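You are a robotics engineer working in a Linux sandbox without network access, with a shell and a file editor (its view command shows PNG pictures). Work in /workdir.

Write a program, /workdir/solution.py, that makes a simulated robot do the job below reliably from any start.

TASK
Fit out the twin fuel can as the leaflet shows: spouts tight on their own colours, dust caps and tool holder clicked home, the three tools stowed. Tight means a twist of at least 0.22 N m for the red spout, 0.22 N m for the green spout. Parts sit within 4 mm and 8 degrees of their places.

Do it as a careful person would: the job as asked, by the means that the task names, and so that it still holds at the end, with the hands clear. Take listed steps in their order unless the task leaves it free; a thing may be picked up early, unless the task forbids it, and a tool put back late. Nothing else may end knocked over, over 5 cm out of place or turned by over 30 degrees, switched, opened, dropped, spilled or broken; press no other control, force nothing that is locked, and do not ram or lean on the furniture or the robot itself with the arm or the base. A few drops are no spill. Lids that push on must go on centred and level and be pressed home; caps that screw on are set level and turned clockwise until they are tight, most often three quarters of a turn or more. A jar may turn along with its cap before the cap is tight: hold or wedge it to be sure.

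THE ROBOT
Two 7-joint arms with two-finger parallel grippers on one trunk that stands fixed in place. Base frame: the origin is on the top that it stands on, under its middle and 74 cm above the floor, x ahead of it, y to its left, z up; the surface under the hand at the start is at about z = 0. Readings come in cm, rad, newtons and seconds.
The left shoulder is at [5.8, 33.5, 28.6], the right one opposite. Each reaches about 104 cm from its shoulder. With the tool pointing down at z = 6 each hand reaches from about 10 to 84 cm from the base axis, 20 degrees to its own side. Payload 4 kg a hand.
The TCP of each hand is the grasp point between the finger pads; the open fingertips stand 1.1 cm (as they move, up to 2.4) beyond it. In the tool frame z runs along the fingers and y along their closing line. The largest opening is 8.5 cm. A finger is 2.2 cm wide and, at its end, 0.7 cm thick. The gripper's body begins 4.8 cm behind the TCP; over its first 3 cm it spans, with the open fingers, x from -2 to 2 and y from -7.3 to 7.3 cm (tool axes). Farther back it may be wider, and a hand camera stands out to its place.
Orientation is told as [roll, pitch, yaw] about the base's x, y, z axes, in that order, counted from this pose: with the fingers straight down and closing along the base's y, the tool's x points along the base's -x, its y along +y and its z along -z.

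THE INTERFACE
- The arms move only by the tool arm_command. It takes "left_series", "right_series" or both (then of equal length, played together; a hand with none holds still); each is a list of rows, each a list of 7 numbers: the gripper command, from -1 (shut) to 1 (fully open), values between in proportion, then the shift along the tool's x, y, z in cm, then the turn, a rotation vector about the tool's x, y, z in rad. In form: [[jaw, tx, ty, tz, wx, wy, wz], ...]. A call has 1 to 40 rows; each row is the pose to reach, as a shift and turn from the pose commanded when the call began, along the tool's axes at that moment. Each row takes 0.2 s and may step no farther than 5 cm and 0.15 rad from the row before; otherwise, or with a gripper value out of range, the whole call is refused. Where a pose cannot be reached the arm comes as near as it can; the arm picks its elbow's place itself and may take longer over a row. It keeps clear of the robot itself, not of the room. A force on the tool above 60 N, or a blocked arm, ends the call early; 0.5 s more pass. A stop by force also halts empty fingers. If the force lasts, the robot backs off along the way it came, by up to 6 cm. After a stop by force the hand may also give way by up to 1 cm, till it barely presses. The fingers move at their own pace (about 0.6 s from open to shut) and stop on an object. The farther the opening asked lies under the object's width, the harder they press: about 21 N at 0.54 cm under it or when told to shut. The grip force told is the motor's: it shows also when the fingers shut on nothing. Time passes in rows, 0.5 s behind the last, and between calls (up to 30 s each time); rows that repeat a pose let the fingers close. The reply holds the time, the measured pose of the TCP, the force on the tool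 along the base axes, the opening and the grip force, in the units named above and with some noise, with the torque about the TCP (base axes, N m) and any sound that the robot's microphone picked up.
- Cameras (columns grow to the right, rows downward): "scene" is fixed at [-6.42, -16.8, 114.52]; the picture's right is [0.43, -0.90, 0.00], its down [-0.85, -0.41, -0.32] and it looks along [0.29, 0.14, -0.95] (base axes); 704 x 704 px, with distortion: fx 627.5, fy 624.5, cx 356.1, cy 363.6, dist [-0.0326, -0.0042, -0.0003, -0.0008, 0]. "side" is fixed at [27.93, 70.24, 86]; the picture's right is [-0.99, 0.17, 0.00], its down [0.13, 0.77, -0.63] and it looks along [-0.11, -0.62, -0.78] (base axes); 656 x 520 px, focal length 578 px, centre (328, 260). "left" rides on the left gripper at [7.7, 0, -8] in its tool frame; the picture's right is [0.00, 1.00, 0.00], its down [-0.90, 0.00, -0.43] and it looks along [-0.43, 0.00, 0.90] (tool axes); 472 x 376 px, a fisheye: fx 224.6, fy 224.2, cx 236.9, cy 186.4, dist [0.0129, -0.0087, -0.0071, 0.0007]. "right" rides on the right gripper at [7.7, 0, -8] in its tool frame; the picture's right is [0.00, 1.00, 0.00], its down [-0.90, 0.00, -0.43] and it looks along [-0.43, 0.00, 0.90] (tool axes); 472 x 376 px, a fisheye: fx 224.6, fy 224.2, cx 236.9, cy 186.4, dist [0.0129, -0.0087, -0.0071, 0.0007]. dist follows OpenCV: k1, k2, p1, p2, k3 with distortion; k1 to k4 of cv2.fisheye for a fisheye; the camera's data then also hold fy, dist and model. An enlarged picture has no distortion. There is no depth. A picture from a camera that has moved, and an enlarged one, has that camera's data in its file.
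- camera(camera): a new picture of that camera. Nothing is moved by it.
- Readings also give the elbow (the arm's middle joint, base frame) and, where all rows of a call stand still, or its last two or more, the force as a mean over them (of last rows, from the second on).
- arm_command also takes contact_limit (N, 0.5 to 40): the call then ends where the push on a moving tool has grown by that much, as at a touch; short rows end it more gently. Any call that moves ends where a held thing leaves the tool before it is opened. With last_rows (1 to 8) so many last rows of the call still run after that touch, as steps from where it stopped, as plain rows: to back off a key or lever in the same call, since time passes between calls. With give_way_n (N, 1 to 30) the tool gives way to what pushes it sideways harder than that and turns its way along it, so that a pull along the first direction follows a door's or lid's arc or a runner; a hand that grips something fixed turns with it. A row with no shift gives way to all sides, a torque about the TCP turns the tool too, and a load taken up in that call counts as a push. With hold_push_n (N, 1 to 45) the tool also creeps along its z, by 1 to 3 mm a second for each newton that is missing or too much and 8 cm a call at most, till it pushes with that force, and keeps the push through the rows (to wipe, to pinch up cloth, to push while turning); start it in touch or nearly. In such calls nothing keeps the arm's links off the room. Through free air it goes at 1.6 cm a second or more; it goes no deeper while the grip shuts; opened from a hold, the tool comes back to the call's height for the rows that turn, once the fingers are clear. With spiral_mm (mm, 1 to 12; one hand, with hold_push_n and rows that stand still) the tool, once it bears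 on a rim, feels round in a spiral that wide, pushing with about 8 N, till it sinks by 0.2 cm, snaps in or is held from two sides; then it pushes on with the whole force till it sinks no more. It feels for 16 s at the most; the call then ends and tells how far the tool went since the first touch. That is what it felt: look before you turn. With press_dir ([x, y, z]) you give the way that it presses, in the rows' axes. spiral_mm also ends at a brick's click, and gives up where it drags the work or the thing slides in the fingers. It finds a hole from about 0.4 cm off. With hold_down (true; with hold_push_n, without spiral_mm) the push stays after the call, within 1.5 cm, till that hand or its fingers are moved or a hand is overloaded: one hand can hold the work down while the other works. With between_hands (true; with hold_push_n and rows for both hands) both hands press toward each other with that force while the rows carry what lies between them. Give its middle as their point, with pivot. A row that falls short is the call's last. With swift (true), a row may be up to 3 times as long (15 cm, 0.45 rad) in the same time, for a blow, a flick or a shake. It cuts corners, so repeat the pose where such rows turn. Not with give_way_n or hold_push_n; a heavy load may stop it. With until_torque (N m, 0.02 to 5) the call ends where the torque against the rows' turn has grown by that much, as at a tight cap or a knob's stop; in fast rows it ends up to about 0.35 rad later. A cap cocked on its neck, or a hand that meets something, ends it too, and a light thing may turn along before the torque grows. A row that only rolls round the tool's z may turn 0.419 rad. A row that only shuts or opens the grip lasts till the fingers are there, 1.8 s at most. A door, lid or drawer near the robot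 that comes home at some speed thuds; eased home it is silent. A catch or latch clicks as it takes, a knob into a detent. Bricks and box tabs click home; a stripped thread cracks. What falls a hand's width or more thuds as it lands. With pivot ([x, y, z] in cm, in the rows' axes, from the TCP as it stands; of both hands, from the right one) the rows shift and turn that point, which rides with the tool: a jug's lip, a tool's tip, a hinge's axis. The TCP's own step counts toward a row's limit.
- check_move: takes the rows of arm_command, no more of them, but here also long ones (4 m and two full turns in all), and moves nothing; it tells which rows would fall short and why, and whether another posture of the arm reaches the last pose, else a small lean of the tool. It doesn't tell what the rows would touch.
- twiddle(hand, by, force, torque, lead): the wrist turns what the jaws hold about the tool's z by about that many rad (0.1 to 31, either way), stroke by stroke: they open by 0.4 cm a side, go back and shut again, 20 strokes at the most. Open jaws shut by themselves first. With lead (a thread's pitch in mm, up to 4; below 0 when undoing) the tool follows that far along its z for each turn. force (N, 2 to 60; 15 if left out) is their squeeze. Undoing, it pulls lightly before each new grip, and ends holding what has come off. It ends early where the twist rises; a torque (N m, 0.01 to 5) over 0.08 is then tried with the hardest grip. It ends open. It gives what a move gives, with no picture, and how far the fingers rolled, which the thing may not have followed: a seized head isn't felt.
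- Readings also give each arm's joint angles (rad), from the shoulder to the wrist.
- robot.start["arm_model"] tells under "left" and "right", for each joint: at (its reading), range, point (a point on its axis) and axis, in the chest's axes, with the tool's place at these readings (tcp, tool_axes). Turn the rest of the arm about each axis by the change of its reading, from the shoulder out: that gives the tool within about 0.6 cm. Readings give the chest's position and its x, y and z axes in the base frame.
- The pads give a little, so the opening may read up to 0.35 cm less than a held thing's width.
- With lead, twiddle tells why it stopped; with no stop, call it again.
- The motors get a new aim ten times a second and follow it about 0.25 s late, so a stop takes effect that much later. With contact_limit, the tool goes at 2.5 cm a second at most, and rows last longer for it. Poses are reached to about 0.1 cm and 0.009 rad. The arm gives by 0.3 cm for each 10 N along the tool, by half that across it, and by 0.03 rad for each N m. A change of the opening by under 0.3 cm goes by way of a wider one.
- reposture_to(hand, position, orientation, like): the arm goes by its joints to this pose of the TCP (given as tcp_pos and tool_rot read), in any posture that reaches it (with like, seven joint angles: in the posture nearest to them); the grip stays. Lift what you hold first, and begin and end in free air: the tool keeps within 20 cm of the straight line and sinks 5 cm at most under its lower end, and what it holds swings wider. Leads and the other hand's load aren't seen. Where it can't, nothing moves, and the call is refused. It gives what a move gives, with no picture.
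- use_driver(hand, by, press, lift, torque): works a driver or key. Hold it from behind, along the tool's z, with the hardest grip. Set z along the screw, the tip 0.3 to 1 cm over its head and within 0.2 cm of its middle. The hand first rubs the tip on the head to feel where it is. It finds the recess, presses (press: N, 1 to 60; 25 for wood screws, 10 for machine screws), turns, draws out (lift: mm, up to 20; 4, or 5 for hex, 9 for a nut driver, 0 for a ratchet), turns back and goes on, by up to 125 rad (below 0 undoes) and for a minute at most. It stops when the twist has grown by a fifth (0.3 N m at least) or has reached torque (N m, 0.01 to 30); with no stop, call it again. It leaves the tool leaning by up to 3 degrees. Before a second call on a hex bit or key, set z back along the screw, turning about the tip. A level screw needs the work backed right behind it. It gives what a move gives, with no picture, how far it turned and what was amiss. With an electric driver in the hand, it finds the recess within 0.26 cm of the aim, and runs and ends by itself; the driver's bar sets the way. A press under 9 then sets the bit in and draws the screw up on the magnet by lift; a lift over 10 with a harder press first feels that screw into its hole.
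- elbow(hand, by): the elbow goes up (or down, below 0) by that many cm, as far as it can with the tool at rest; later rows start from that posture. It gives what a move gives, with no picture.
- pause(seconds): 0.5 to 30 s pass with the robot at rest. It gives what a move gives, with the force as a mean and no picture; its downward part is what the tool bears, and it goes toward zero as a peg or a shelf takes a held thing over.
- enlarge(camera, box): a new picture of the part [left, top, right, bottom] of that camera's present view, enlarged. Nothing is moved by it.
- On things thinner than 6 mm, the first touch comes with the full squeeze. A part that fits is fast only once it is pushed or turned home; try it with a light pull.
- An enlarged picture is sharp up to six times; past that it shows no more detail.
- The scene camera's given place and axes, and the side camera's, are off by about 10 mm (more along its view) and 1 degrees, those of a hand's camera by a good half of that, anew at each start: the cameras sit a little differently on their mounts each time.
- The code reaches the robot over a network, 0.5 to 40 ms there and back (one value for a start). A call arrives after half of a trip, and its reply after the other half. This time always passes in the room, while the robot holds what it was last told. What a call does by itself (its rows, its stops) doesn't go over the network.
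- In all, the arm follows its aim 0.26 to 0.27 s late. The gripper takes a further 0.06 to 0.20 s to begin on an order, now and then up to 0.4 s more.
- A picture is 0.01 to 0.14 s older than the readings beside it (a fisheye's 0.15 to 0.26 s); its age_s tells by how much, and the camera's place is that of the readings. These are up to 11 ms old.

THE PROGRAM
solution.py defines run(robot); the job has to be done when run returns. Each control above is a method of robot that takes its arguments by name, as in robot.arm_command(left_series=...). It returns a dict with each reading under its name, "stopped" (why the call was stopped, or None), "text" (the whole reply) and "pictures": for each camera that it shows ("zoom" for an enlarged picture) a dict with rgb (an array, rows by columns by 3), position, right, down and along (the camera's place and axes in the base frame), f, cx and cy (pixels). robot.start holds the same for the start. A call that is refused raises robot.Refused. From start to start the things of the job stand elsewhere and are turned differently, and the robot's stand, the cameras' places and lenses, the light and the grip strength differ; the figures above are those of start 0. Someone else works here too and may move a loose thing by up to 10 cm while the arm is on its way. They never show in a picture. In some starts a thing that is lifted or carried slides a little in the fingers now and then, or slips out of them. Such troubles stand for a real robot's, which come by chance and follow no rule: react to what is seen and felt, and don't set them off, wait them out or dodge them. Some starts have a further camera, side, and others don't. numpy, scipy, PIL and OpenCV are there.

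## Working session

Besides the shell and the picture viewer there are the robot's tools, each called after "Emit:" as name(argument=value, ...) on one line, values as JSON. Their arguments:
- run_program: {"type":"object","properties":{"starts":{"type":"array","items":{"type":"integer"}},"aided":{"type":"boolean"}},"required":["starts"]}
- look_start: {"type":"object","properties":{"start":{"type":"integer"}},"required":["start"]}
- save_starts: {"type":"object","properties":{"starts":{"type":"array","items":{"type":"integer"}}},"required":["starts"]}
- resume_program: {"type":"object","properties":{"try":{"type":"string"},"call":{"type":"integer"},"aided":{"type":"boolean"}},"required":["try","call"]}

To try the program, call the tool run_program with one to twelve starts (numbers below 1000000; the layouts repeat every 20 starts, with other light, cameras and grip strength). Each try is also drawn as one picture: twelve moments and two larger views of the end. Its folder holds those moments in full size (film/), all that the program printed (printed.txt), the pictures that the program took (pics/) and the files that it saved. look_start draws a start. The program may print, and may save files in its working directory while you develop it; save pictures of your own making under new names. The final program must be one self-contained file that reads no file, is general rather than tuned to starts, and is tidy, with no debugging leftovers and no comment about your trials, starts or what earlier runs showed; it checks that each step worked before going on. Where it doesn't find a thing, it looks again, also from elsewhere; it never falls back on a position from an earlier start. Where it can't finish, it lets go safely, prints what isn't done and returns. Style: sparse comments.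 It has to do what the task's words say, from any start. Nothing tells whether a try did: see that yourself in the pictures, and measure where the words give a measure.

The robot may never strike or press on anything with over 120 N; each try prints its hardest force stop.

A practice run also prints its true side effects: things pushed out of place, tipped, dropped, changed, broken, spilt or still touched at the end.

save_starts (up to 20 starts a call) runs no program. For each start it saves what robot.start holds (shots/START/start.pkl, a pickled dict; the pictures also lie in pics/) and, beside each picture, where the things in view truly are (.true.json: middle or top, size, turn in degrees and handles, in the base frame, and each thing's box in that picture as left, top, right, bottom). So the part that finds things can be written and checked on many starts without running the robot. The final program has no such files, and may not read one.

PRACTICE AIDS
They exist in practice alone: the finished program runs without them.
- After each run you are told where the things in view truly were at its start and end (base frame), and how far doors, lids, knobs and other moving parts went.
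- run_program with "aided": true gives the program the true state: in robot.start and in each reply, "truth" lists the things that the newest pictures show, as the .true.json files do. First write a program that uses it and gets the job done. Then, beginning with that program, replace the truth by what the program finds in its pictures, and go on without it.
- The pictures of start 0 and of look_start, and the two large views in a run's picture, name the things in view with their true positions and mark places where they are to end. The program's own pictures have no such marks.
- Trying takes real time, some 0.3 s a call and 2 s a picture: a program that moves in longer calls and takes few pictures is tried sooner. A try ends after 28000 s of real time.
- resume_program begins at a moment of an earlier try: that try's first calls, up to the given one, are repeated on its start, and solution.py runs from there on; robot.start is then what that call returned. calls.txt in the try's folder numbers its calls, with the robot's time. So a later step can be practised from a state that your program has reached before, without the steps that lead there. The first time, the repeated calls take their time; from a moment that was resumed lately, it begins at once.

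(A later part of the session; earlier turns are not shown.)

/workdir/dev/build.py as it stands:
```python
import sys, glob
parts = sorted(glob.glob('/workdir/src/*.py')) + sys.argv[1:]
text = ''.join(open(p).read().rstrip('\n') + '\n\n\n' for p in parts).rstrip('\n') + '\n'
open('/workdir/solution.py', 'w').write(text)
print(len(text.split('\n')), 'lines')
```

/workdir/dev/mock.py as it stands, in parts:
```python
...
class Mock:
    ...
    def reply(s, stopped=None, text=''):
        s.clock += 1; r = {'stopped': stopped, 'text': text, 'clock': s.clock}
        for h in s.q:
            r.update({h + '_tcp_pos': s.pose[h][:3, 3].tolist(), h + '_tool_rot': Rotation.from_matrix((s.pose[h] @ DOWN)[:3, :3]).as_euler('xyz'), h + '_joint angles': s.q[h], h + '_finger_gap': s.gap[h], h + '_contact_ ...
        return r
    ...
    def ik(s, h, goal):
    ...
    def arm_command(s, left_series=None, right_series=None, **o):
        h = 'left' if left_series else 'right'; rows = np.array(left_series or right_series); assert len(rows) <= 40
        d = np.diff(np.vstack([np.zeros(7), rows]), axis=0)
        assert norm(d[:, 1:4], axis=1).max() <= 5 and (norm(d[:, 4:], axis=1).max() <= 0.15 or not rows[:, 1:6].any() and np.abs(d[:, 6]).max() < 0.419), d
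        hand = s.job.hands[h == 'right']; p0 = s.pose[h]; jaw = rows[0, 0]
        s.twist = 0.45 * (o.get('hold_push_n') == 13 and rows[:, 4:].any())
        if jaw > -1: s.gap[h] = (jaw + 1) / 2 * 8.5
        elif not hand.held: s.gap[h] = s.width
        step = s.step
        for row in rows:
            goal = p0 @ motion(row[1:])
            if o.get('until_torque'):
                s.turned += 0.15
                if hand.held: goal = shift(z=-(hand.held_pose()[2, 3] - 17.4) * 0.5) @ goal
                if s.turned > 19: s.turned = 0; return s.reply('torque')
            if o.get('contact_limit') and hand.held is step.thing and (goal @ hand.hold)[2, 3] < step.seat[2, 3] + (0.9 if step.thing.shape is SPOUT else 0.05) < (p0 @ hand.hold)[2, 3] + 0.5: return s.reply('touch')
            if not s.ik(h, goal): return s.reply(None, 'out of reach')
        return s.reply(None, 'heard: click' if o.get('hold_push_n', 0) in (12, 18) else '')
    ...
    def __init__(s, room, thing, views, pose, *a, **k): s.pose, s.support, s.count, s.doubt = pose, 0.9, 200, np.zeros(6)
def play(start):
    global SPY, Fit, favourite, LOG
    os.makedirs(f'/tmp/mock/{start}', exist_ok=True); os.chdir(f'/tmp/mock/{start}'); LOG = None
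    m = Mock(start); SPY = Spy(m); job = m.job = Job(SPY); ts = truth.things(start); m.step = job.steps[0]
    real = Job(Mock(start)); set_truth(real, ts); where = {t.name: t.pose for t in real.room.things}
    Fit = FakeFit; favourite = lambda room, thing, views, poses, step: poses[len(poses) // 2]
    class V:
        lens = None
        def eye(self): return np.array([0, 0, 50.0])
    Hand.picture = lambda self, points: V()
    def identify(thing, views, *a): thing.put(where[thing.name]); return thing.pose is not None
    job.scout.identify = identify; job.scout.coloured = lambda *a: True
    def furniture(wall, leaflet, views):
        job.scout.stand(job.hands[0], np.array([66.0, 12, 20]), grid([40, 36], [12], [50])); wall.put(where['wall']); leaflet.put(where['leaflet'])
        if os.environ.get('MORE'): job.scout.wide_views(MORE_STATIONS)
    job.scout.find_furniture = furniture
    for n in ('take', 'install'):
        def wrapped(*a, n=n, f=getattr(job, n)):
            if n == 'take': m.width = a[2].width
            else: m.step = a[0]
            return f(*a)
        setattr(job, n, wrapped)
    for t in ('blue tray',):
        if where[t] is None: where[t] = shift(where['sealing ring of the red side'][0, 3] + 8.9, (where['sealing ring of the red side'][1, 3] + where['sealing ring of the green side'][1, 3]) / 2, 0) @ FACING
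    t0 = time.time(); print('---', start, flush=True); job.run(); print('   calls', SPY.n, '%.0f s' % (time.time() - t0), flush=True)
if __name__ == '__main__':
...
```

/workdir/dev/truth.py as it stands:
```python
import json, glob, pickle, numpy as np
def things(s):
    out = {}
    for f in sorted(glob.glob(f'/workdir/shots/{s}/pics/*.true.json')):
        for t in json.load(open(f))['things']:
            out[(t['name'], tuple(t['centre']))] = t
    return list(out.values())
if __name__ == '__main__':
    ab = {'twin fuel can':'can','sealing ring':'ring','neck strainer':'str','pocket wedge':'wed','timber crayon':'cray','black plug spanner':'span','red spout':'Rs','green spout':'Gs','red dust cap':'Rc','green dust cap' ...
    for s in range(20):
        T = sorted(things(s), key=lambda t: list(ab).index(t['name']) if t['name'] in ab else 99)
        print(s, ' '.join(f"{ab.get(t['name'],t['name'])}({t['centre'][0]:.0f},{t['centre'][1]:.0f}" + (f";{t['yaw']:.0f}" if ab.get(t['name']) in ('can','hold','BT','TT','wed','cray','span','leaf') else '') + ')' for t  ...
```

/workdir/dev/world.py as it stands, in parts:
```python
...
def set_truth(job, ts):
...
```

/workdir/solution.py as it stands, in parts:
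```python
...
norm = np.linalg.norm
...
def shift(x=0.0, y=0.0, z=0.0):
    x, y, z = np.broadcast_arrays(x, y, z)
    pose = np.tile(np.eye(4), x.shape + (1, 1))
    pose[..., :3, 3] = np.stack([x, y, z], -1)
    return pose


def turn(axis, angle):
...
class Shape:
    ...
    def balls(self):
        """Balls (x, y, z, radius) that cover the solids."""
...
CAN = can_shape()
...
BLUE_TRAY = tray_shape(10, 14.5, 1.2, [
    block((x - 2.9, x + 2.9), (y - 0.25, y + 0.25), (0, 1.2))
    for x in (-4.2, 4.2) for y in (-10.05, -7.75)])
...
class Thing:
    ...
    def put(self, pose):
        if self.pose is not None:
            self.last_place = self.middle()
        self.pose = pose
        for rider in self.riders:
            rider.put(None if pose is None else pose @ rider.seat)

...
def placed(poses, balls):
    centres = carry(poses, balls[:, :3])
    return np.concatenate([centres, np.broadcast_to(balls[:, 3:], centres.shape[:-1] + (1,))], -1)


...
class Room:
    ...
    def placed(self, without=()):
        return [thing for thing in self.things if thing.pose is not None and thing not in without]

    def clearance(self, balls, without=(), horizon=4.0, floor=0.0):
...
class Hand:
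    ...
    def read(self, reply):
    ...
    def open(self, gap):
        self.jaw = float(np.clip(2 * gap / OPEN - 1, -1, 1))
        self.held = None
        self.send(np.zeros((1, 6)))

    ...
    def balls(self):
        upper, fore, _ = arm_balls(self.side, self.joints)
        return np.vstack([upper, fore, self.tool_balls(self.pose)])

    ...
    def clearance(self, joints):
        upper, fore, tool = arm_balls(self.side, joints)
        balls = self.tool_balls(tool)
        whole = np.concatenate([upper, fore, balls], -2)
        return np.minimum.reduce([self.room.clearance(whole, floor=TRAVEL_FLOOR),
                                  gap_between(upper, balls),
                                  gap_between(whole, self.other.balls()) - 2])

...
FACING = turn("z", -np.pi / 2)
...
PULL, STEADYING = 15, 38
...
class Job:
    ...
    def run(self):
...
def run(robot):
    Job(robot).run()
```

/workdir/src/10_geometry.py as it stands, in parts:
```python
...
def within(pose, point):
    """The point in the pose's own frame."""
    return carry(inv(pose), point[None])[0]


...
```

```bash
cd /workdir && export OMP_NUM_THREADS=1 OPENBLAS_NUM_THREADS=1 && python dev/build.py && cp solution.py /tmp/final_036.py && rm -rf /tmp/src_036 && cp -r src /tmp/src_036 && python - <<'E'
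s=open('/workdir/dev/mock.py').read()
s=s.replace("def play(start):","def shuffle(real, seed):\n"+'''    rng = np.random.default_rng(seed); room = real.room; S = [s.thing for s in real.steps]
    if real.trays[0].pose is None: real.trays[0].put(shift(S[0].pose[0, 3] + 8.9, (S[0].pose[1, 3] + S[1].pose[1, 3]) / 2, 0) @ FACING)
    bt, tt = (t.pose[:3, 3] for t in real.trays); wall = real.wall.pose[0, 3]; mid = (bt[1] + tt[1]) / 2
    if real.leaflet.pose is None: real.leaflet.put(shift(wall - 11.9, tt[1] - 9, 0) @ FACING)
    loose = [real.can, *S[4:8]]
    for t in loose: t.put(None)
    for t in loose:
        while True:
            if t is real.can:
                yaw = rng.uniform(-np.pi, np.pi) if rng.random() < 0.7 else np.radians(rng.normal(-87, 3))
                pose = shift(rng.uniform(17, wall - 17), mid + rng.uniform(-5, 7)) @ turn('z', yaw) @ shift(0, 1, 0)
                b = placed(pose, CAN.balls())
                if room.clearance(b, floor=-np.inf) > 0.2: break
            else:
                pose = shift(rng.uniform(4, wall - 9), rng.uniform(mid - 6, mid + 40)); p = pose[:3, 3]
                if norm(p) < 13 or norm(p) > 75: continue
                margin = (BLUE_TRAY.high - np.abs(within(real.trays[0].pose, p)))[:2].min(); r = t.shape.high[0]
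                if -r - 0.3 < margin < r + 0.8: continue
                if margin > 0: pose = shift(z=0.4) @ pose
                b = placed(shift(z=0.5) @ pose, t.shape.balls())
                if room.clearance(b, [real.trays[0]], floor=-np.inf) > 2.0: break
        t.put(pose)
    print('   can', real.can.pose[:2, 3], '%.0f' % np.degrees(np.arctan2(real.can.pose[1, 0], real.can.pose[0, 0])), 'wall %.0f' % wall, *(t.pose[:2, 3] for t in loose[1:]))
def play(number):
    start = number % 20''')
s=s.replace("os.makedirs(f'/tmp/mock/{start}', exist_ok=True); os.chdir(f'/tmp/mock/{start}')","os.makedirs(f'/tmp/mock/{number}', exist_ok=True); os.chdir(f'/tmp/mock/{number}'); print('---', number, flush=True)")
s=s.replace("set_truth(real, ts); where =","set_truth(real, ts)\n    if number >= 1000: shuffle(real, number)\n    where =")
s=s.replace("t0 = time.time(); print('---', start, flush=True); job.run()","t0 = time.time(); job.run()")
s=s.replace("        step = s.step\n","        step = s.step\n        if o.get('hold_push_n') == PULL: s.ik(h, shift(z=1) @ p0); return s.reply()\n")
open('/workdir/dev/mock.py','w').write(s)
E
timeout 400 python dev/mock.py 5 1000 1001 2>&1 | cut -c1-200
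```

```text
2383 lines
--- 5
The can is fitted out.
   calls 606 45 s
--- 1000
   can [33.35  3.33] 37 wall 70 [35.45 38.83] [59.56  6.18] [43.85 19.67] [ 5.   12.49]
The can is fitted out.
   calls 615 50 s
--- 1001
   can [24.79  3.3 ] -174 wall 75 [51.44  4.66] [59.13 10.48] [18.29 13.03] [35.71 29.95]
The can is fitted out.
   calls 607 55 s
```

```bash
cd /workdir && export OMP_NUM_THREADS=1 OPENBLAS_NUM_THREADS=1 && cmp solution.py /tmp/final_036.py && (nohup nice -n 15 python dev/mock.py $(seq 1002 1075) > /tmp/sweep1.txt 2>&1 &)
```

```text
(no output)
```

Emit:
run_program(starts=[122,123,124,125,126,128,129,130,132,134,138,139])

```text
start 122: the program ran to its end; ended at 1815 s after 1127 calls; force stops 0; side effects: none; picture: runs/036_start122/film.png
truly, at the start (base frame, cm): twin fuel can middle [45.5, 2.6, 10.8], turned 175.0 degrees; sealing ring middle [27.7, 31.7, 1.5], turned -90.0 degrees; neck strainer middle [55.5, 35.1, 1.8], turned -80.0 degrees; sealing ring middle [27.7, 23.3, 1.5], turned -90.0 degrees; neck strainer middle [18.3, 28.0, 1.8], turned -173.0 degrees; pocket wedge middle [29.5, -34.2, 2.0], turned -92.0 degrees; timber crayon middle [29.4, -27.7, 2.0], turned -92.0 degrees; black plug spanner middle [32.8, -20.6, 1.5], turned -92.0 degrees; red spout middle [46.2, 28.8, 5.4], turned 97.0 degrees; red dust cap middle [50.8, 15.8, 1.1], turned -104.0 degrees; green spout middle [22.4, 10.7, 5.0], turned -122.0 degrees; green dust cap middle [53.3, 26.2, 1.1], turned 57.0 degrees; tool holder middle [46.6, -29.6, 5.3], turned -92.0 degrees; beige tool tray middle [36.6, -27.8, 0.8], turned -92.0 degrees; fuel can leaflet middle [63.2, -36.3, 13.3], turned -90.0 degrees; blue fittings tray middle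 [36.6, 27.5, 0.6], turned -90.0 degrees
truly, at the end (base frame, cm): twin fuel can middle [45.8, 1.9, 10.8], turned 168.0 degrees; sealing ring middle [36.6, 3.0, 17.1], turned -131.0 degrees; neck strainer middle [36.6, 2.9, 18.2], turned -165.0 degrees; sealing ring middle [54.6, -0.9, 17.1], turned -60.0 degrees; neck strainer middle [54.5, -0.9, 18.2], turned 117.0 degrees; pocket wedge middle [47.5, 10.5, 17.0], turned 168.0 degrees; timber crayon middle [43.3, 11.4, 16.8], turned -89.0 degrees; black plug spanner middle [52.6, 9.3, 17.2], turned 168.0 degrees; red spout middle [54.6, -0.9, 22.4], turned 114.0 degrees; red dust cap middle [54.6, -0.9, 26.9], turned -110.0 degrees; green spout middle [36.6, 3.0, 22.4], turned -144.0 degrees; green dust cap middle [36.6, 3.0, 26.9], turned -5.0 degrees; tool holder middle [47.5, 10.0, 13.4], turned 168.0 degrees
Trying again: the strainer of the red side is not where it was
Trying again: the spanner catches on its way in
The can is fitted out.

start 123: the program ran to its end; ended at 1760 s after 1072 calls; force stops 0; side effects: none; picture: runs/036_start123/film.png
truly, at the start (base frame, cm): twin fuel can middle [34.1, 0.3, 10.8], turned 115.0 degrees; sealing ring middle [17.7, 31.7, 1.5], turned -90.0 degrees; neck strainer middle [17.6, 5.6, 1.8], turned 176.0 degrees; sealing ring middle [17.7, 23.3, 1.5], turned -90.0 degrees; neck strainer middle [16.7, -11.7, 1.8], turned 52.0 degrees; pocket wedge middle [20.2, -36.8, 2.0], turned -88.0 degrees; timber crayon middle [19.6, -30.4, 2.0], turned -88.0 degrees; black plug spanner middle [22.5, -23.0, 1.5], turned -88.0 degrees; red spout middle [26.4, 34.7, 5.4], turned 137.0 degrees; red dust cap middle [35.0, 38.8, 1.1], turned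 -101.0 degrees; green spout middle [15.2, 12.1, 5.0], turned -6.0 degrees; green dust cap middle [26.5, 24.4, 1.5], turned 111.0 degrees; tool holder middle [37.6, -27.9, 5.3], turned -107.0 degrees; fuel can leaflet middle [53.1, -38.0, 13.3], turned -90.0 degrees; blue fittings tray middle [26.6, 27.5, 0.6], turned -90.0 degrees; beige tool tray middle [26.8, -30.0, 0.8], turned -88.0 degrees
truly, at the end (base frame, cm): twin fuel can middle [33.7, 0.3, 10.8], turned 112.0 degrees; sealing ring middle [29.4, 8.5, 17.1], turned -127.0 degrees; neck strainer middle [36.4, -8.5, 18.2], turned 166.0 degrees; sealing ring middle [36.4, -8.5, 17.1], turned -127.0 degrees; neck strainer middle [29.4, 8.4, 18.2], turned 123.0 degrees; pocket wedge middle [41.7, 3.6, 17.0], turned 113.0 degrees; timber crayon middle [40.1, 7.8, 16.8], turned 38.0 degrees; black plug spanner middle [43.7, -1.1, 17.2], turned 113.0 degrees; red spout middle [36.4, -8.5, 22.4], turned 124.0 degrees; red dust cap middle [36.4, -8.5, 26.9], turned -108.0 degrees; green spout middle [29.4, 8.5, 22.4], turned -60.0 degrees; green dust cap middle [29.4, 8.5, 26.9], turned 61.0 degrees; tool holder middle [41.4, 3.5, 13.4], turned 113.0 degrees; blue t-shirt middle [34.6, 64.6, 0.2]
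The can is fitted out.

start 124: the program ran to its end; ended at 1828 s after 1168 calls; force stops 0; side effects: none; picture: runs/036_start124/film.png
truly, at the start (base frame, cm): twin fuel can middle [25.2, -0.9, 10.8], turned 96.0 degrees; sealing ring middle [17.7, 31.7, 1.5], turned -90.0 degrees; neck strainer middle [25.5, 25.1, 2.2], turned -80.0 degrees; sealing ring middle [17.7, 23.3, 1.5], turned -90.0 degrees; neck strainer middle [43.1, 13.6, 1.8], turned 43.0 degrees; pocket wedge middle [19.8, -36.7, 2.0], turned -91.0 degrees; timber crayon middle [19.5, -30.3, 2.0], turned -91.0 degrees; black plug spanner middle [22.8, -23.1, 1.5], turned -91.0 degrees; red spout middle [51.7, 23.7, 5.0], turned 33.0 degrees; red dust cap middle [37.6, 33.1, 1.5], turned 167.0 degrees; green spout middle [9.3, 10.9, 5.0], turned 114.0 degrees; green dust cap middle [43.7, -8.4, 1.1], turned -51.0 degrees; tool holder middle [31.5, -35.6, 5.3], turned 87.0 degrees; fuel can leaflet middle [52.9, -36.1, 13.3], turned -91.0 degrees; beige tool tray middle [26.7, -30.2, 0.8], turned -91.0 degrees; blue fittings tray middle [26.6, 27.5, 0.6], turned -90.0 degrees
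truly, at the end (base frame, cm): twin fuel can middle [25.0, -1.4, 10.8], turned 98.0 degrees; sealing ring middle [25.4, -10.6, 17.1], turned -39.0 degrees; neck strainer middle [25.5, -10.6, 18.2], turned -72.0 degrees; sealing ring middle [22.8, 7.5, 17.1], turned -84.0 degrees; neck strainer middle [22.8, 7.6, 18.2], turned 65.0 degrees; pocket wedge middle [33.6, -0.1, 17.0], turned 99.0 degrees; timber crayon middle [32.9, 4.2, 16.8], turned -158.0 degrees; black plug spanner middle [34.3, -5.2, 17.2], turned 98.0 degrees; red spout middle [25.4, -10.7, 22.4], turned -80.0 degrees; red dust cap middle [25.4, -10.7, 26.9], turned -141.0 degrees; green spout middle [22.7, 7.5, 22.4], turned 62.0 degrees; green dust cap middle [22.7, 7.5, 26.9], turned -21.0 degrees; tool holder middle [33.1, -0.2, 13.4], turned 99.0 degrees; blue t-shirt middle [34.6, 64.6, 0.2]
Trying again: the dust cap of the red side is not where it was
The can is fitted out.

start 125: the program ran to its end; ended at 1994 s after 1107 calls; force stops 0; side effects: none; picture: runs/036_start125/film.png
truly, at the start (base frame, cm): twin fuel can middle [23.6, 11.0, 10.8], turned 33.0 degrees; sealing ring middle [27.7, 41.7, 1.5], turned -90.0 degrees; neck strainer middle [56.9, 40.5, 1.8], turned 18.0 degrees; sealing ring middle [27.7, 33.3, 1.5], turned -90.0 degrees; neck strainer middle [34.5, 38.2, 2.2], turned 73.0 degrees; pocket wedge middle [29.7, -26.1, 2.0], turned -90.0 degrees; timber crayon middle [29.4, -19.7, 2.0], turned -90.0 degrees; black plug spanner middle [32.5, -12.4, 1.5], turned -90.0 degrees; red spout middle [43.0, 41.6, 5.4], turned 162.0 degrees; red dust cap middle [22.2, 32.3, 1.6], turned -90.0 degrees; green spout middle [65.1, 35.5,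 5.0], turned -105.0 degrees; green dust cap middle [56.4, 13.4, 1.1], turned -153.0 degrees; tool holder middle [45.1, -24.8, 5.3], turned -117.0 degrees; beige tool tray middle [36.6, -19.5, 0.8], turned -90.0 degrees; blue fittings tray middle [36.6, 37.5, 0.6], turned -90.0 degrees; fuel can leaflet middle [63.1, -28.0, 13.3], turned -90.0 degrees
truly, at the end (base frame, cm): twin fuel can middle [23.6, 10.8, 10.8], turned 33.0 degrees; sealing ring middle [15.4, 6.6, 17.1], turned 79.0 degrees; neck strainer middle [15.4, 6.6, 18.2], turned -130.0 degrees; sealing ring middle [30.9, 16.6, 17.1], turned -90.0 degrees; neck strainer middle [30.9, 16.5, 18.2], turned -1.0 degrees; pocket wedge middle [28.4, 3.5, 17.0], turned -147.0 degrees; timber crayon middle [32.1, 5.9, 16.8], turned 137.0 degrees; black plug spanner middle [24.1, 0.7, 17.2], turned 33.0 degrees; red spout middle [15.4, 6.6, 22.4], turned 17.0 degrees; red dust cap middle [15.4, 6.6, 26.9], turned -51.0 degrees; green spout middle [30.9, 16.6, 22.4], turned 164.0 degrees; green dust cap middle [30.9, 16.6, 26.9], turned -167.0 degrees; tool holder middle [28.1, 3.9, 13.4], turned 33.0 degrees
Trying again: the fingers missed the crayon
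Trying again: the fingers missed the crayon
Trying again: the fingers missed the crayon
The can is fitted out.

start 126: the program ran to its end; ended at 1629 s after 1023 calls; force stops 0; side effects: none; picture: runs/036_start126/film.png
truly, at the start (base frame, cm): twin fuel can middle [49.2, -9.5, 10.8], turned -15.0 degrees; sealing ring middle [22.7, 26.7, 1.5], turned -90.0 degrees; neck strainer middle [7.2, 22.9, 1.8], turned -52.0 degrees; sealing ring middle [22.7, 18.3, 1.5], turned -90.0 degrees; neck strainer middle [29.0, 6.1, 1.8], turned -93.0 degrees; pocket wedge middle [24.9, -41.2, 2.0], turned -89.0 degrees; timber crayon middle [24.5, -34.8, 2.0], turned -89.0 degrees; black plug spanner middle [27.6, -27.5, 1.5], turned -89.0 degrees; red spout middle [49.2, 21.1, 5.0], turned 29.0 degrees; red dust cap middle [50.3, 28.7, 1.1], turned -77.0 degrees; green spout middle [16.7, 6.2, 5.0], turned -127.0 degrees; green dust cap middle [47.8, 6.5, 1.1], turned 63.0 degrees; tool holder middle [38.6, -37.8, 5.3], turned -179.0 degrees; beige tool tray middle [31.7, -34.5, 0.8], turned -89.0 degrees; fuel can leaflet middle [58.1, -43.0, 13.3], turned -90.0 degrees; blue fittings tray middle [31.6, 22.5, 0.6], turned -90.0 degrees
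truly, at the end (base frame, cm): twin fuel can middle [49.2, -9.2, 10.8], turned -19.0 degrees; sealing ring middle [40.9, -5.3, 17.1], turned -143.0 degrees; neck strainer middle [58.2, -11.3, 18.2], turned -148.0 degrees; sealing ring middle [58.1, -11.3, 17.1], turned -64.0 degrees; neck strainer middle [40.8, -5.3, 18.2], turned -149.0 degrees; pocket wedge middle [46.5, -17.5, 17.0], turned 161.0 degrees; timber crayon middle [50.6, -18.8, 16.8], turned 86.0 degrees; black plug spanner middle [41.5, -15.8, 17.2], turned -19.0 degrees; red spout middle [40.8, -5.3, 22.4], turned 30.0 degrees; red dust cap middle [40.8, -5.3, 26.9], turned -134.0 degrees; green spout middle [58.2, -11.4, 22.4], turned -146.0 degrees; green dust cap middle [58.2, -11.4, 26.9], turned -89.0 degrees; tool holder middle [46.5, -17.0, 13.4], turned -19.0 degrees; blue t-shirt middle [39.6, 59.6, 0.2]
Trying again: the dust cap of the red side is not where it was
The can is fitted out.

start 128: the program ran to its end; ended at 1749 s after 1058 calls; force stops 0; side effects: none; picture: runs/036_start128/film.png
truly, at the start (base frame, cm): twin fuel can middle [45.5, 9.1, 10.8], turned 136.0 degrees; sealing ring middle [27.7, 41.7, 1.5], turned -90.0 degrees; neck strainer middle [34.9, 30.4, 2.2], turned -8.0 degrees; sealing ring middle [27.7, 33.3, 1.5], turned -90.0 degrees; neck strainer middle [20.3, 24.9, 1.8], turned 142.0 degrees; pocket wedge middle [29.7, -26.1, 2.0], turned -90.0 degrees; timber crayon middle [29.4, -19.7, 2.0], turned -90.0 degrees; black plug spanner middle [32.5, -12.4, 1.5], turned -90.0 degrees; red spout middle [14.9, 39.4, 5.0], turned -126.0 degrees; red dust cap middle [26.2, 19.1, 1.1], turned -73.0 degrees; green spout middle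 [47.6, 36.6, 5.4], turned -84.0 degrees; green dust cap middle [55.2, 32.2, 1.1], turned 89.0 degrees; tool holder middle [46.6, -20.9, 5.3], turned -90.0 degrees; beige tool tray middle [36.6, -19.5, 0.8], turned -90.0 degrees; blue fittings tray middle [36.6, 37.5, 0.6], turned -90.0 degrees; fuel can leaflet middle [63.1, -28.0, 13.3], turned -90.0 degrees
truly, at the end (base frame, cm): twin fuel can middle [45.2, 8.0, 10.8], turned 128.0 degrees; sealing ring middle [38.8, 14.7, 17.1], turned -108.0 degrees; neck strainer middle [50.2, 0.3, 18.2], turned 63.0 degrees; sealing ring middle [50.2, 0.2, 17.1], turned -124.0 degrees; neck strainer middle [38.9, 14.8, 18.2], turned 15.0 degrees; pocket wedge middle [52.1, 13.3, 17.0], turned 128.0 degrees; timber crayon middle [49.3, 16.9, 16.8], turned -127.0 degrees; black plug spanner middle [55.3, 9.4, 17.2], turned 128.0 degrees; red spout middle [50.2, 0.2, 22.4], turned 138.0 degrees; red dust cap middle [50.2, 0.2, 26.9], turned 125.0 degrees; green spout middle [38.9, 14.7, 22.4], turned -144.0 degrees; green dust cap middle [38.9, 14.7, 26.9], turned 34.0 degrees; tool holder middle [51.7, 13.1, 13.4], turned 128.0 degrees
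The can is fitted out.

start 129: the program ran to its end; ended at 1625 s after 992 calls; force stops 0; side effects: none; picture: runs/036_start129/film.png
truly, at the start (base frame, cm): twin fuel can middle [25.1, 0.0, 10.8], turned 20.0 degrees; sealing ring middle [27.7, 31.7, 1.5], turned -90.0 degrees; neck strainer middle [24.0, 16.1, 1.8], turned 38.0 degrees; sealing ring middle [27.7, 23.3, 1.5], turned -90.0 degrees; neck strainer middle [15.2, 40.2, 1.8], turned -156.0 degrees; pocket wedge middle [29.6, -34.6, 2.0], turned -91.0 degrees; timber crayon middle [29.3, -28.1, 2.0], turned -91.0 degrees; black plug spanner middle [32.7, -21.0, 1.5], turned -91.0 degrees; red spout middle [54.7, 36.2, 5.0], turned 118.0 degrees; red dust cap middle [55.4, 21.0, 1.1], turned -107.0 degrees; green spout middle [55.2, 11.0, 5.0], turned 106.0 degrees; green dust cap middle [52.4, 26.2, 1.1], turned 50.0 degrees; tool holder middle [42.9, -32.5, 5.3], turned -1.0 degrees; fuel can leaflet middle [63.1, -38.0, 13.3], turned -90.0 degrees; beige tool tray middle [36.6, -28.1, 0.8], turned -91.0 degrees; blue fittings tray middle [36.6, 27.5, 0.6], turned -90.0 degrees
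truly, at the end (base frame, cm): twin fuel can middle [25.1, 1.3, 10.8], turned 11.0 degrees; sealing ring middle [33.9, 3.9, 17.1], turned -101.0 degrees; neck strainer middle [15.8, 0.4, 18.2], turned -12.0 degrees; sealing ring middle [15.9, 0.4, 17.1], turned -78.0 degrees; neck strainer middle [34.0, 3.8, 18.2], turned 142.0 degrees; pocket wedge middle [26.8, -7.3, 17.0], turned -169.0 degrees; timber crayon middle [31.3, -6.5, 16.8], turned 115.0 degrees; black plug spanner middle [21.7, -8.1, 17.2], turned 11.0 degrees; red spout middle [15.9, 0.4, 22.4], turned -21.0 degrees; red dust cap middle [15.9, 0.4, 26.9], turned -116.0 degrees; green spout middle [33.9, 3.9, 22.4], turned 55.0 degrees; green dust cap middle [33.9, 3.9, 26.9], turned 60.0 degrees; tool holder middle [26.6, -6.8, 13.4], turned 10.0 degrees
The can is fitted out.

start 130: the program ran to its end; ended at 1820 s after 1036 calls; force stops 0; side effects: none; picture: runs/036_start130/film.png
truly, at the start (base frame, cm): twin fuel can middle [17.4, -0.3, 10.8], turned -85.0 degrees; sealing ring middle [27.7, 31.7, 1.5], turned -90.0 degrees; neck strainer middle [19.8, 20.1, 1.8], turned -136.0 degrees; sealing ring middle [27.7, 23.3, 1.5], turned -90.0 degrees; neck strainer middle [19.8, 39.1, 1.8], turned 97.0 degrees; pocket wedge middle [29.7, -36.1, 2.0], turned -90.0 degrees; timber crayon middle [29.4, -29.7, 2.0], turned -90.0 degrees; black plug spanner middle [32.6, -22.4, 1.5], turned -90.0 degrees; red spout middle [57.5, 9.6, 5.0], turned -88.0 degrees; red dust cap middle [45.1, 24.6, 1.5], turned 79.0 degrees; green spout middle [40.3, -1.4, 5.0], turned 73.0 degrees; green dust cap middle [35.5, 21.0, 1.5], turned -174.0 degrees; tool holder middle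 [46.7, -30.9, 5.3], turned -90.0 degrees; blue fittings tray middle [36.6, 27.5, 0.6], turned -90.0 degrees; beige tool tray middle [36.6, -29.5, 0.8], turned -90.0 degrees; fuel can leaflet middle [63.1, -38.0, 13.3], turned -90.0 degrees
truly, at the end (base frame, cm): twin fuel can middle [16.6, -0.2, 10.8], turned -94.0 degrees; sealing ring middle [18.2, 9.0, 17.1], turned -122.0 degrees; neck strainer middle [16.9, -9.4, 18.2], turned 118.0 degrees; sealing ring middle [16.9, -9.4, 17.1], turned -120.0 degrees; neck strainer middle [18.2, 8.9, 18.2], turned 65.0 degrees; pocket wedge middle [8.0, 0.5, 17.0], turned 86.0 degrees; timber crayon middle [7.8, -4.2, 16.8], turned 11.0 degrees; black plug spanner middle [8.4, 5.5, 17.2], turned -94.0 degrees; red spout middle [18.2, 8.9, 22.4], turned -75.0 degrees; red dust cap middle [18.2, 8.9, 26.9], turned 5.0 degrees; green spout middle [16.9, -9.5, 22.4], turned 53.0 degrees; green dust cap middle [16.9, -9.5, 26.9], turned -173.0 degrees; tool holder middle [8.4, 0.4, 13.4], turned -94.0 degrees
The can is fitted out.

start 132: the program ran to its end; ended at 1896 s after 1150 calls; force stops 0; side effects: none; picture: runs/036_start132/film.png
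truly, at the start (base frame, cm): twin fuel can middle [52.7, 6.0, 10.8], turned 87.0 degrees; sealing ring middle [22.7, 36.7, 1.5], turned -90.0 degrees; neck strainer middle [43.2, 37.3, 2.2], turned 84.0 degrees; sealing ring middle [22.7, 28.3, 1.5], turned -90.0 degrees; neck strainer middle [36.8, 4.5, 1.8], turned 18.0 degrees; pocket wedge middle [24.7, -31.1, 2.0], turned -90.0 degrees; timber crayon middle [24.4, -24.7, 2.0], turned -90.0 degrees; black plug spanner middle [27.5, -17.4, 1.5], turned -90.0 degrees; red spout middle [15.0, 9.3, 5.0], turned -112.0 degrees; red dust cap middle [49.8, 23.1, 1.1], turned 88.0 degrees; green spout middle [25.2, 16.1, 5.0], turned 118.0 degrees; green dust cap middle [43.7, 44.8, 1.1], turned -125.0 degrees; tool holder middle [13.5, -16.1, 4.9], turned 100.0 degrees; fuel can leaflet middle [58.1, -33.0, 13.3], turned -90.0 degrees; beige tool tray middle [31.6, -24.5, 0.8], turned -90.0 degrees; blue fittings tray middle [31.6, 32.5, 0.6], turned -90.0 degrees
truly, at the end (base frame, cm): twin fuel can middle [48.2, 6.0, 10.8], turned 86.0 degrees; sealing ring middle [46.6, -3.2, 17.1], turned -156.0 degrees; neck strainer middle [46.7, -3.1, 18.2], turned 122.0 degrees; sealing ring middle [47.8, 15.3, 17.1], turned -125.0 degrees; neck strainer middle [47.8, 15.2, 18.2], turned 9.0 degrees; pocket wedge middle [56.9, 5.5, 17.0], turned 87.0 degrees; timber crayon middle [57.1, 10.0, 16.8], turned -169.0 degrees; black plug spanner middle [56.6, 0.4, 17.2], turned 87.0 degrees; red spout middle [46.7, -3.1, 22.4], turned 165.0 degrees; red dust cap middle [46.7, -3.1, 26.9], turned 80.0 degrees; green spout middle [47.9, 15.3, 22.4], turned -146.0 degrees; green dust cap middle [47.9, 15.3, 26.9], turned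 160.0 degrees; tool holder middle [56.4, 5.5, 13.4], turned 87.0 degrees
Trying again: the spout of the red side does not come tight
The can is fitted out.

start 134: the program ran to its end; ended at 1619 s after 1027 calls; force stops 0; side effects: none; picture: runs/036_start134/film.png
truly, at the start (base frame, cm): twin fuel can middle [39.5, -3.1, 10.8], turned 4.0 degrees; sealing ring middle [22.7, 26.7, 1.5], turned -90.0 degrees; neck strainer middle [16.3, 34.7, 1.8], turned -26.0 degrees; sealing ring middle [22.7, 18.3, 1.5], turned -90.0 degrees; neck strainer middle [39.3, 18.4, 2.2], turned 124.0 degrees; pocket wedge middle [24.8, -41.1, 2.0], turned -90.0 degrees; timber crayon middle [24.4, -34.7, 2.0], turned -90.0 degrees; black plug spanner middle [27.6, -27.4, 1.5], turned -90.0 degrees; red spout middle [51.8, 17.0, 5.0], turned 140.0 degrees; red dust cap middle [4.2, 22.8, 1.1], turned -84.0 degrees; green spout middle [50.3, 26.3, 5.0], turned -101.0 degrees; green dust cap middle [22.4, 8.5, 1.1], turned -156.0 degrees; tool holder middle [41.7, -35.9, 5.3], turned -90.0 degrees; fuel can leaflet middle [58.1, -43.0, 13.3], turned -90.0 degrees; beige tool tray middle [31.6, -34.5, 0.8], turned -90.0 degrees; blue fittings tray middle [31.6, 22.5, 0.6], turned -90.0 degrees
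truly, at the end (base frame, cm): twin fuel can middle [39.4, -2.1, 10.8], turned 0.0 degrees; sealing ring middle [30.1, -1.3, 17.1], turned -132.0 degrees; neck strainer middle [48.5, -1.2, 18.2], turned -114.0 degrees; sealing ring middle [48.6, -1.1, 17.1], turned -149.0 degrees; neck strainer middle [30.3, -1.2, 18.2], turned 97.0 degrees; pocket wedge middle [39.5, -10.8, 17.0], turned -179.0 degrees; timber crayon middle [43.9, -10.8, 16.8], turned -77.0 degrees; black plug spanner middle [34.3, -10.9, 17.2], turned 1.0 degrees; red spout middle [30.2, -1.3, 22.4], turned 112.0 degrees; red dust cap middle [30.2, -1.3, 26.9], turned -122.0 degrees; green spout middle [48.6, -1.2, 22.4], turned -172.0 degrees; green dust cap middle [48.6, -1.2, 26.9], turned 36.0 degrees; tool holder middle [39.4, -10.4, 13.4], turned 1.0 degrees; blue t-shirt middle [39.6, 59.6, 0.2]
The can is fitted out.

start 138: the program ran to its end; ended at 1720 s after 1050 calls; force stops 0; side effects: none; picture: runs/036_start138/film.png
truly, at the start (base frame, cm): twin fuel can middle [19.9, 0.9, 10.8], turned -84.0 degrees; sealing ring middle [27.7, 31.7, 1.5], turned -90.0 degrees; neck strainer middle [20.5, 28.3, 1.8], turned -49.0 degrees; sealing ring middle [27.7, 23.3, 1.5], turned -90.0 degrees; neck strainer middle [50.4, 1.1, 1.8], turned -94.0 degrees; pocket wedge middle [30.2, -35.4, 2.0], turned -88.0 degrees; timber crayon middle [29.6, -29.0, 2.0], turned -88.0 degrees; black plug spanner middle [32.5, -21.7, 1.5], turned -88.0 degrees; red spout middle [62.5, 27.0, 5.0], turned 31.0 degrees; red dust cap middle [43.4, 9.8, 1.1], turned 131.0 degrees; green spout middle [52.7, 12.7, 5.0], turned -24.0 degrees; green dust cap middle [34.8,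 20.0, 1.5], turned -148.0 degrees; tool holder middle [39.1, -4.5, 4.9], turned -4.0 degrees; blue fittings tray middle [36.6, 27.5, 0.6], turned -90.0 degrees; beige tool tray middle [36.8, -28.6, 0.8], turned -88.0 degrees
truly, at the end (base frame, cm): twin fuel can middle [21.5, 1.0, 10.8], turned -93.0 degrees; sealing ring middle [21.8, -8.2, 17.1], turned -47.0 degrees; neck strainer middle [21.8, -8.1, 18.2], turned -24.0 degrees; sealing ring middle [22.9, 10.0, 17.1], turned -91.0 degrees; neck strainer middle [22.9, 10.0, 18.2], turned -50.0 degrees; pocket wedge middle [12.8, 1.6, 17.0], turned 87.0 degrees; timber crayon middle [12.4, -3.1, 16.8], turned 11.0 degrees; black plug spanner middle [13.1, 6.6, 17.2], turned -93.0 degrees; red spout middle [22.9, 10.1, 22.4], turned 2.0 degrees; red dust cap middle [22.9, 10.1, 26.9], turned 100.0 degrees; green spout middle [21.8, -8.2, 22.4], turned -109.0 degrees; green dust cap middle [21.8, -8.2, 26.9], turned 132.0 degrees; tool holder middle [13.2, 1.5, 13.4], turned -93.0 degrees
The left hand is not clear: no free way for the left arm
The can is fitted out.

start 139: the program ran to its end; ended at 1709 s after 1061 calls; force stops 0; side effects: none; picture: runs/036_start139/film.png
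truly, at the start (base frame, cm): twin fuel can middle [39.8, -4.5, 10.8], turned -79.0 degrees; sealing ring middle [26.7, 27.4, 1.5], turned -91.0 degrees; neck strainer middle [39.3, 26.9, 2.2], turned 176.0 degrees; sealing ring middle [26.5, 19.0, 1.5], turned -91.0 degrees; neck strainer middle [39.0, 19.9, 2.2], turned -154.0 degrees; pocket wedge middle [30.1, -41.7, 2.0], turned -88.0 degrees; timber crayon middle [29.5, -35.3, 2.0], turned -88.0 degrees; black plug spanner middle [32.5, -28.0, 1.5], turned -88.0 degrees; red spout middle [55.6, -7.0, 5.0], turned -12.0 degrees; red dust cap middle [55.4, 13.4, 1.1], turned -51.0 degrees; green spout middle [47.2, 19.6, 5.4], turned -53.0 degrees; green dust cap middle [62.0, 20.7, 1.1], turned -134.0 degrees; tool holder middle [44.5, -39.4, 5.3], turned -68.0 degrees; fuel can leaflet middle [63.1, -43.0, 13.3], turned -90.0 degrees; beige tool tray middle [36.8, -34.9, 0.8], turned -88.0 degrees; blue fittings tray middle [35.5, 23.0, 0.6], turned -91.0 degrees
truly, at the end (base frame, cm): twin fuel can middle [39.4, -4.4, 10.8], turned -83.0 degrees; sealing ring middle [39.3, 4.8, 17.1], turned -132.0 degrees; neck strainer middle [41.4, -13.3, 18.2], turned 109.0 degrees; sealing ring middle [41.3, -13.4, 17.1], turned -100.0 degrees; neck strainer middle [39.3, 4.8, 18.2], turned -162.0 degrees; pocket wedge middle [30.7, -5.3, 17.0], turned 97.0 degrees; timber crayon middle [31.3, -9.8, 16.8], turned -160.0 degrees; black plug spanner middle [30.1, -0.3, 17.2], turned -83.0 degrees; red spout middle [39.3, 4.9, 22.4], turned 4.0 degrees; red dust cap middle [39.3, 4.9, 26.9], turned -74.0 degrees; green spout middle [41.4, -13.4, 22.4], turned -106.0 degrees; green dust cap middle [41.4, -13.4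, 26.9], turned 173.0 degrees; tool holder middle [31.2, -5.3, 13.4], turned -83.0 degrees
The can is fitted out.
```

View /workdir/runs/036_start138/film.png

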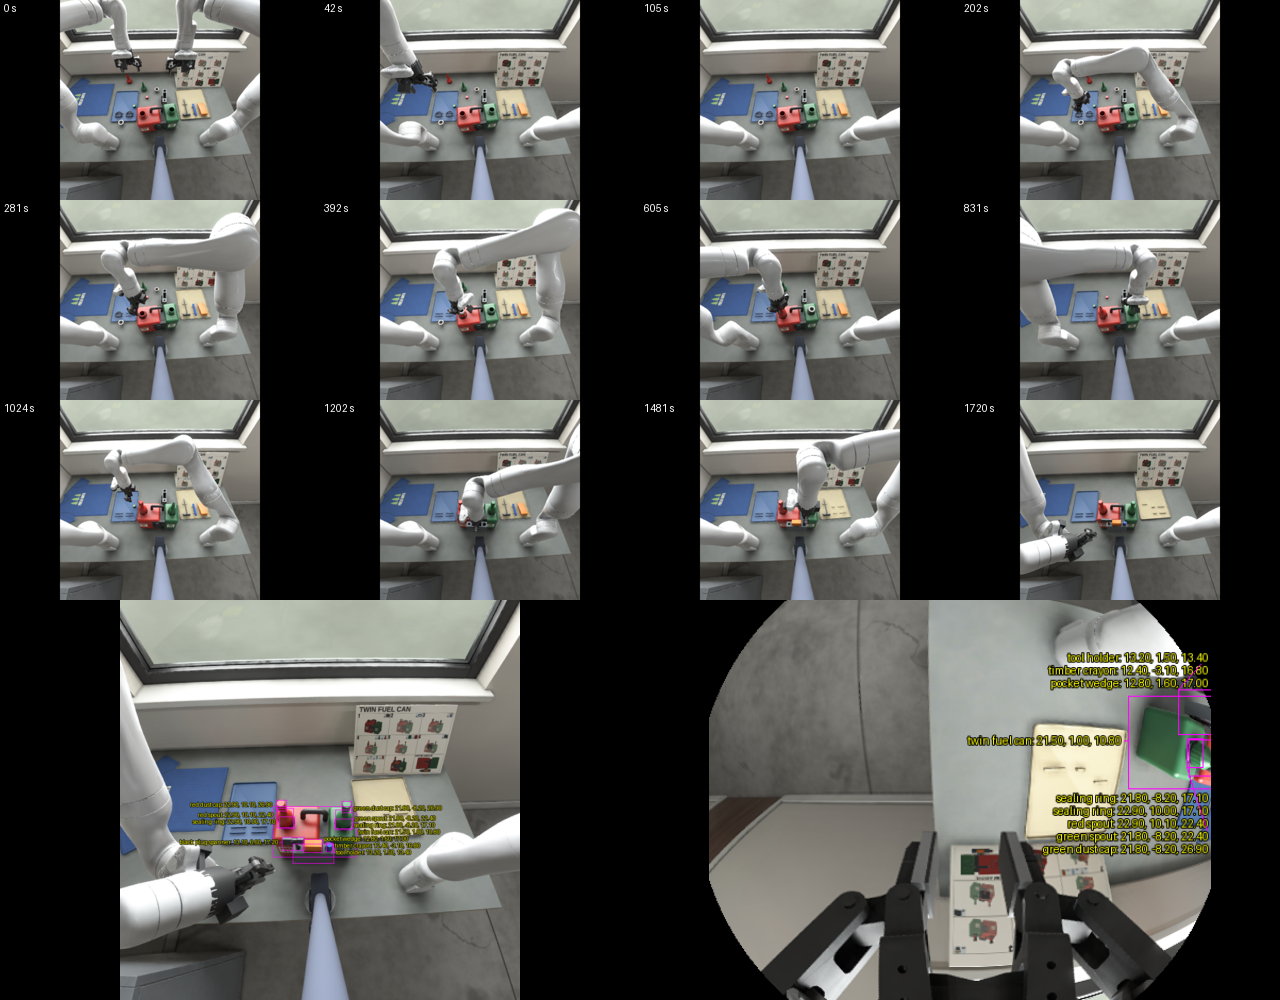

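```bash
cd /workdir; tail -5 runs/036_start138/calls.txt; ls runs/036_start138 runs/036_start138/film; ls runs/036_start138/pics | tail -4; grep -c "fitted out" /tmp/sweep1.txt; grep -c "^---" /tmp/sweep1.txt; grep -v "fitted out\|^   calls\|^   can" /tmp/sweep1.txt | awk '/^---/{h=$0; next} {if (h) print h; h=""; print}' | uniq -c | cut -c1-170 | head -70
```

```text
1046 1698.9 s enlarge
1047 1716.5 s reposture_to
1048 1719.0 s reposture_to
1049 1720.1 s pause
1050 1720.1 s enlarge
runs/036_start138:
calls.txt
film
film.png
pics
printed.txt
solution.py

runs/036_start138/film:
00_0s.png
01_42s.png
02_105s.png
03_202s.png
04_281s.png
05_392s.png
06_605s.png
07_831s.png
08_1024s.png
09_1202s.png
10_1481s.png
11_1720s.png
995_zoom.json
995_zoom.png
996_zoom.json
996_zoom.png
41
43
      1 --- 1005
      1 /tmp/mock_src_10341.py:1159: UserWarning: Gimbal lock detected. Setting third angle to zero since it is not possible to uniquely determine all angles.
      1   all(self.swing(joints) for joints in self.route(goal))
      1 /tmp/mock_src_10341.py:2393: UserWarning: Gimbal lock detected. Setting third angle to zero since it is not possible to uniquely determine all angles.
      1   try: r = getattr(s.r, name)(**kw)
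      1 --- 1028
      7 Trying again: no hand can turn the spout of the green side
      1 Giving up: no hand can turn the spout of the green side
      1 Not fitted: spout of the green side, dust cap of the red side, dust cap of the green side, tool holder, wedge, crayon, spanner
      1 --- 1034
      2 Trying again: no hand can bring the spout of the green side to its place
      1 --- 1043
      2 Trying again: no hand can bring the dust cap of the green side to its place
```

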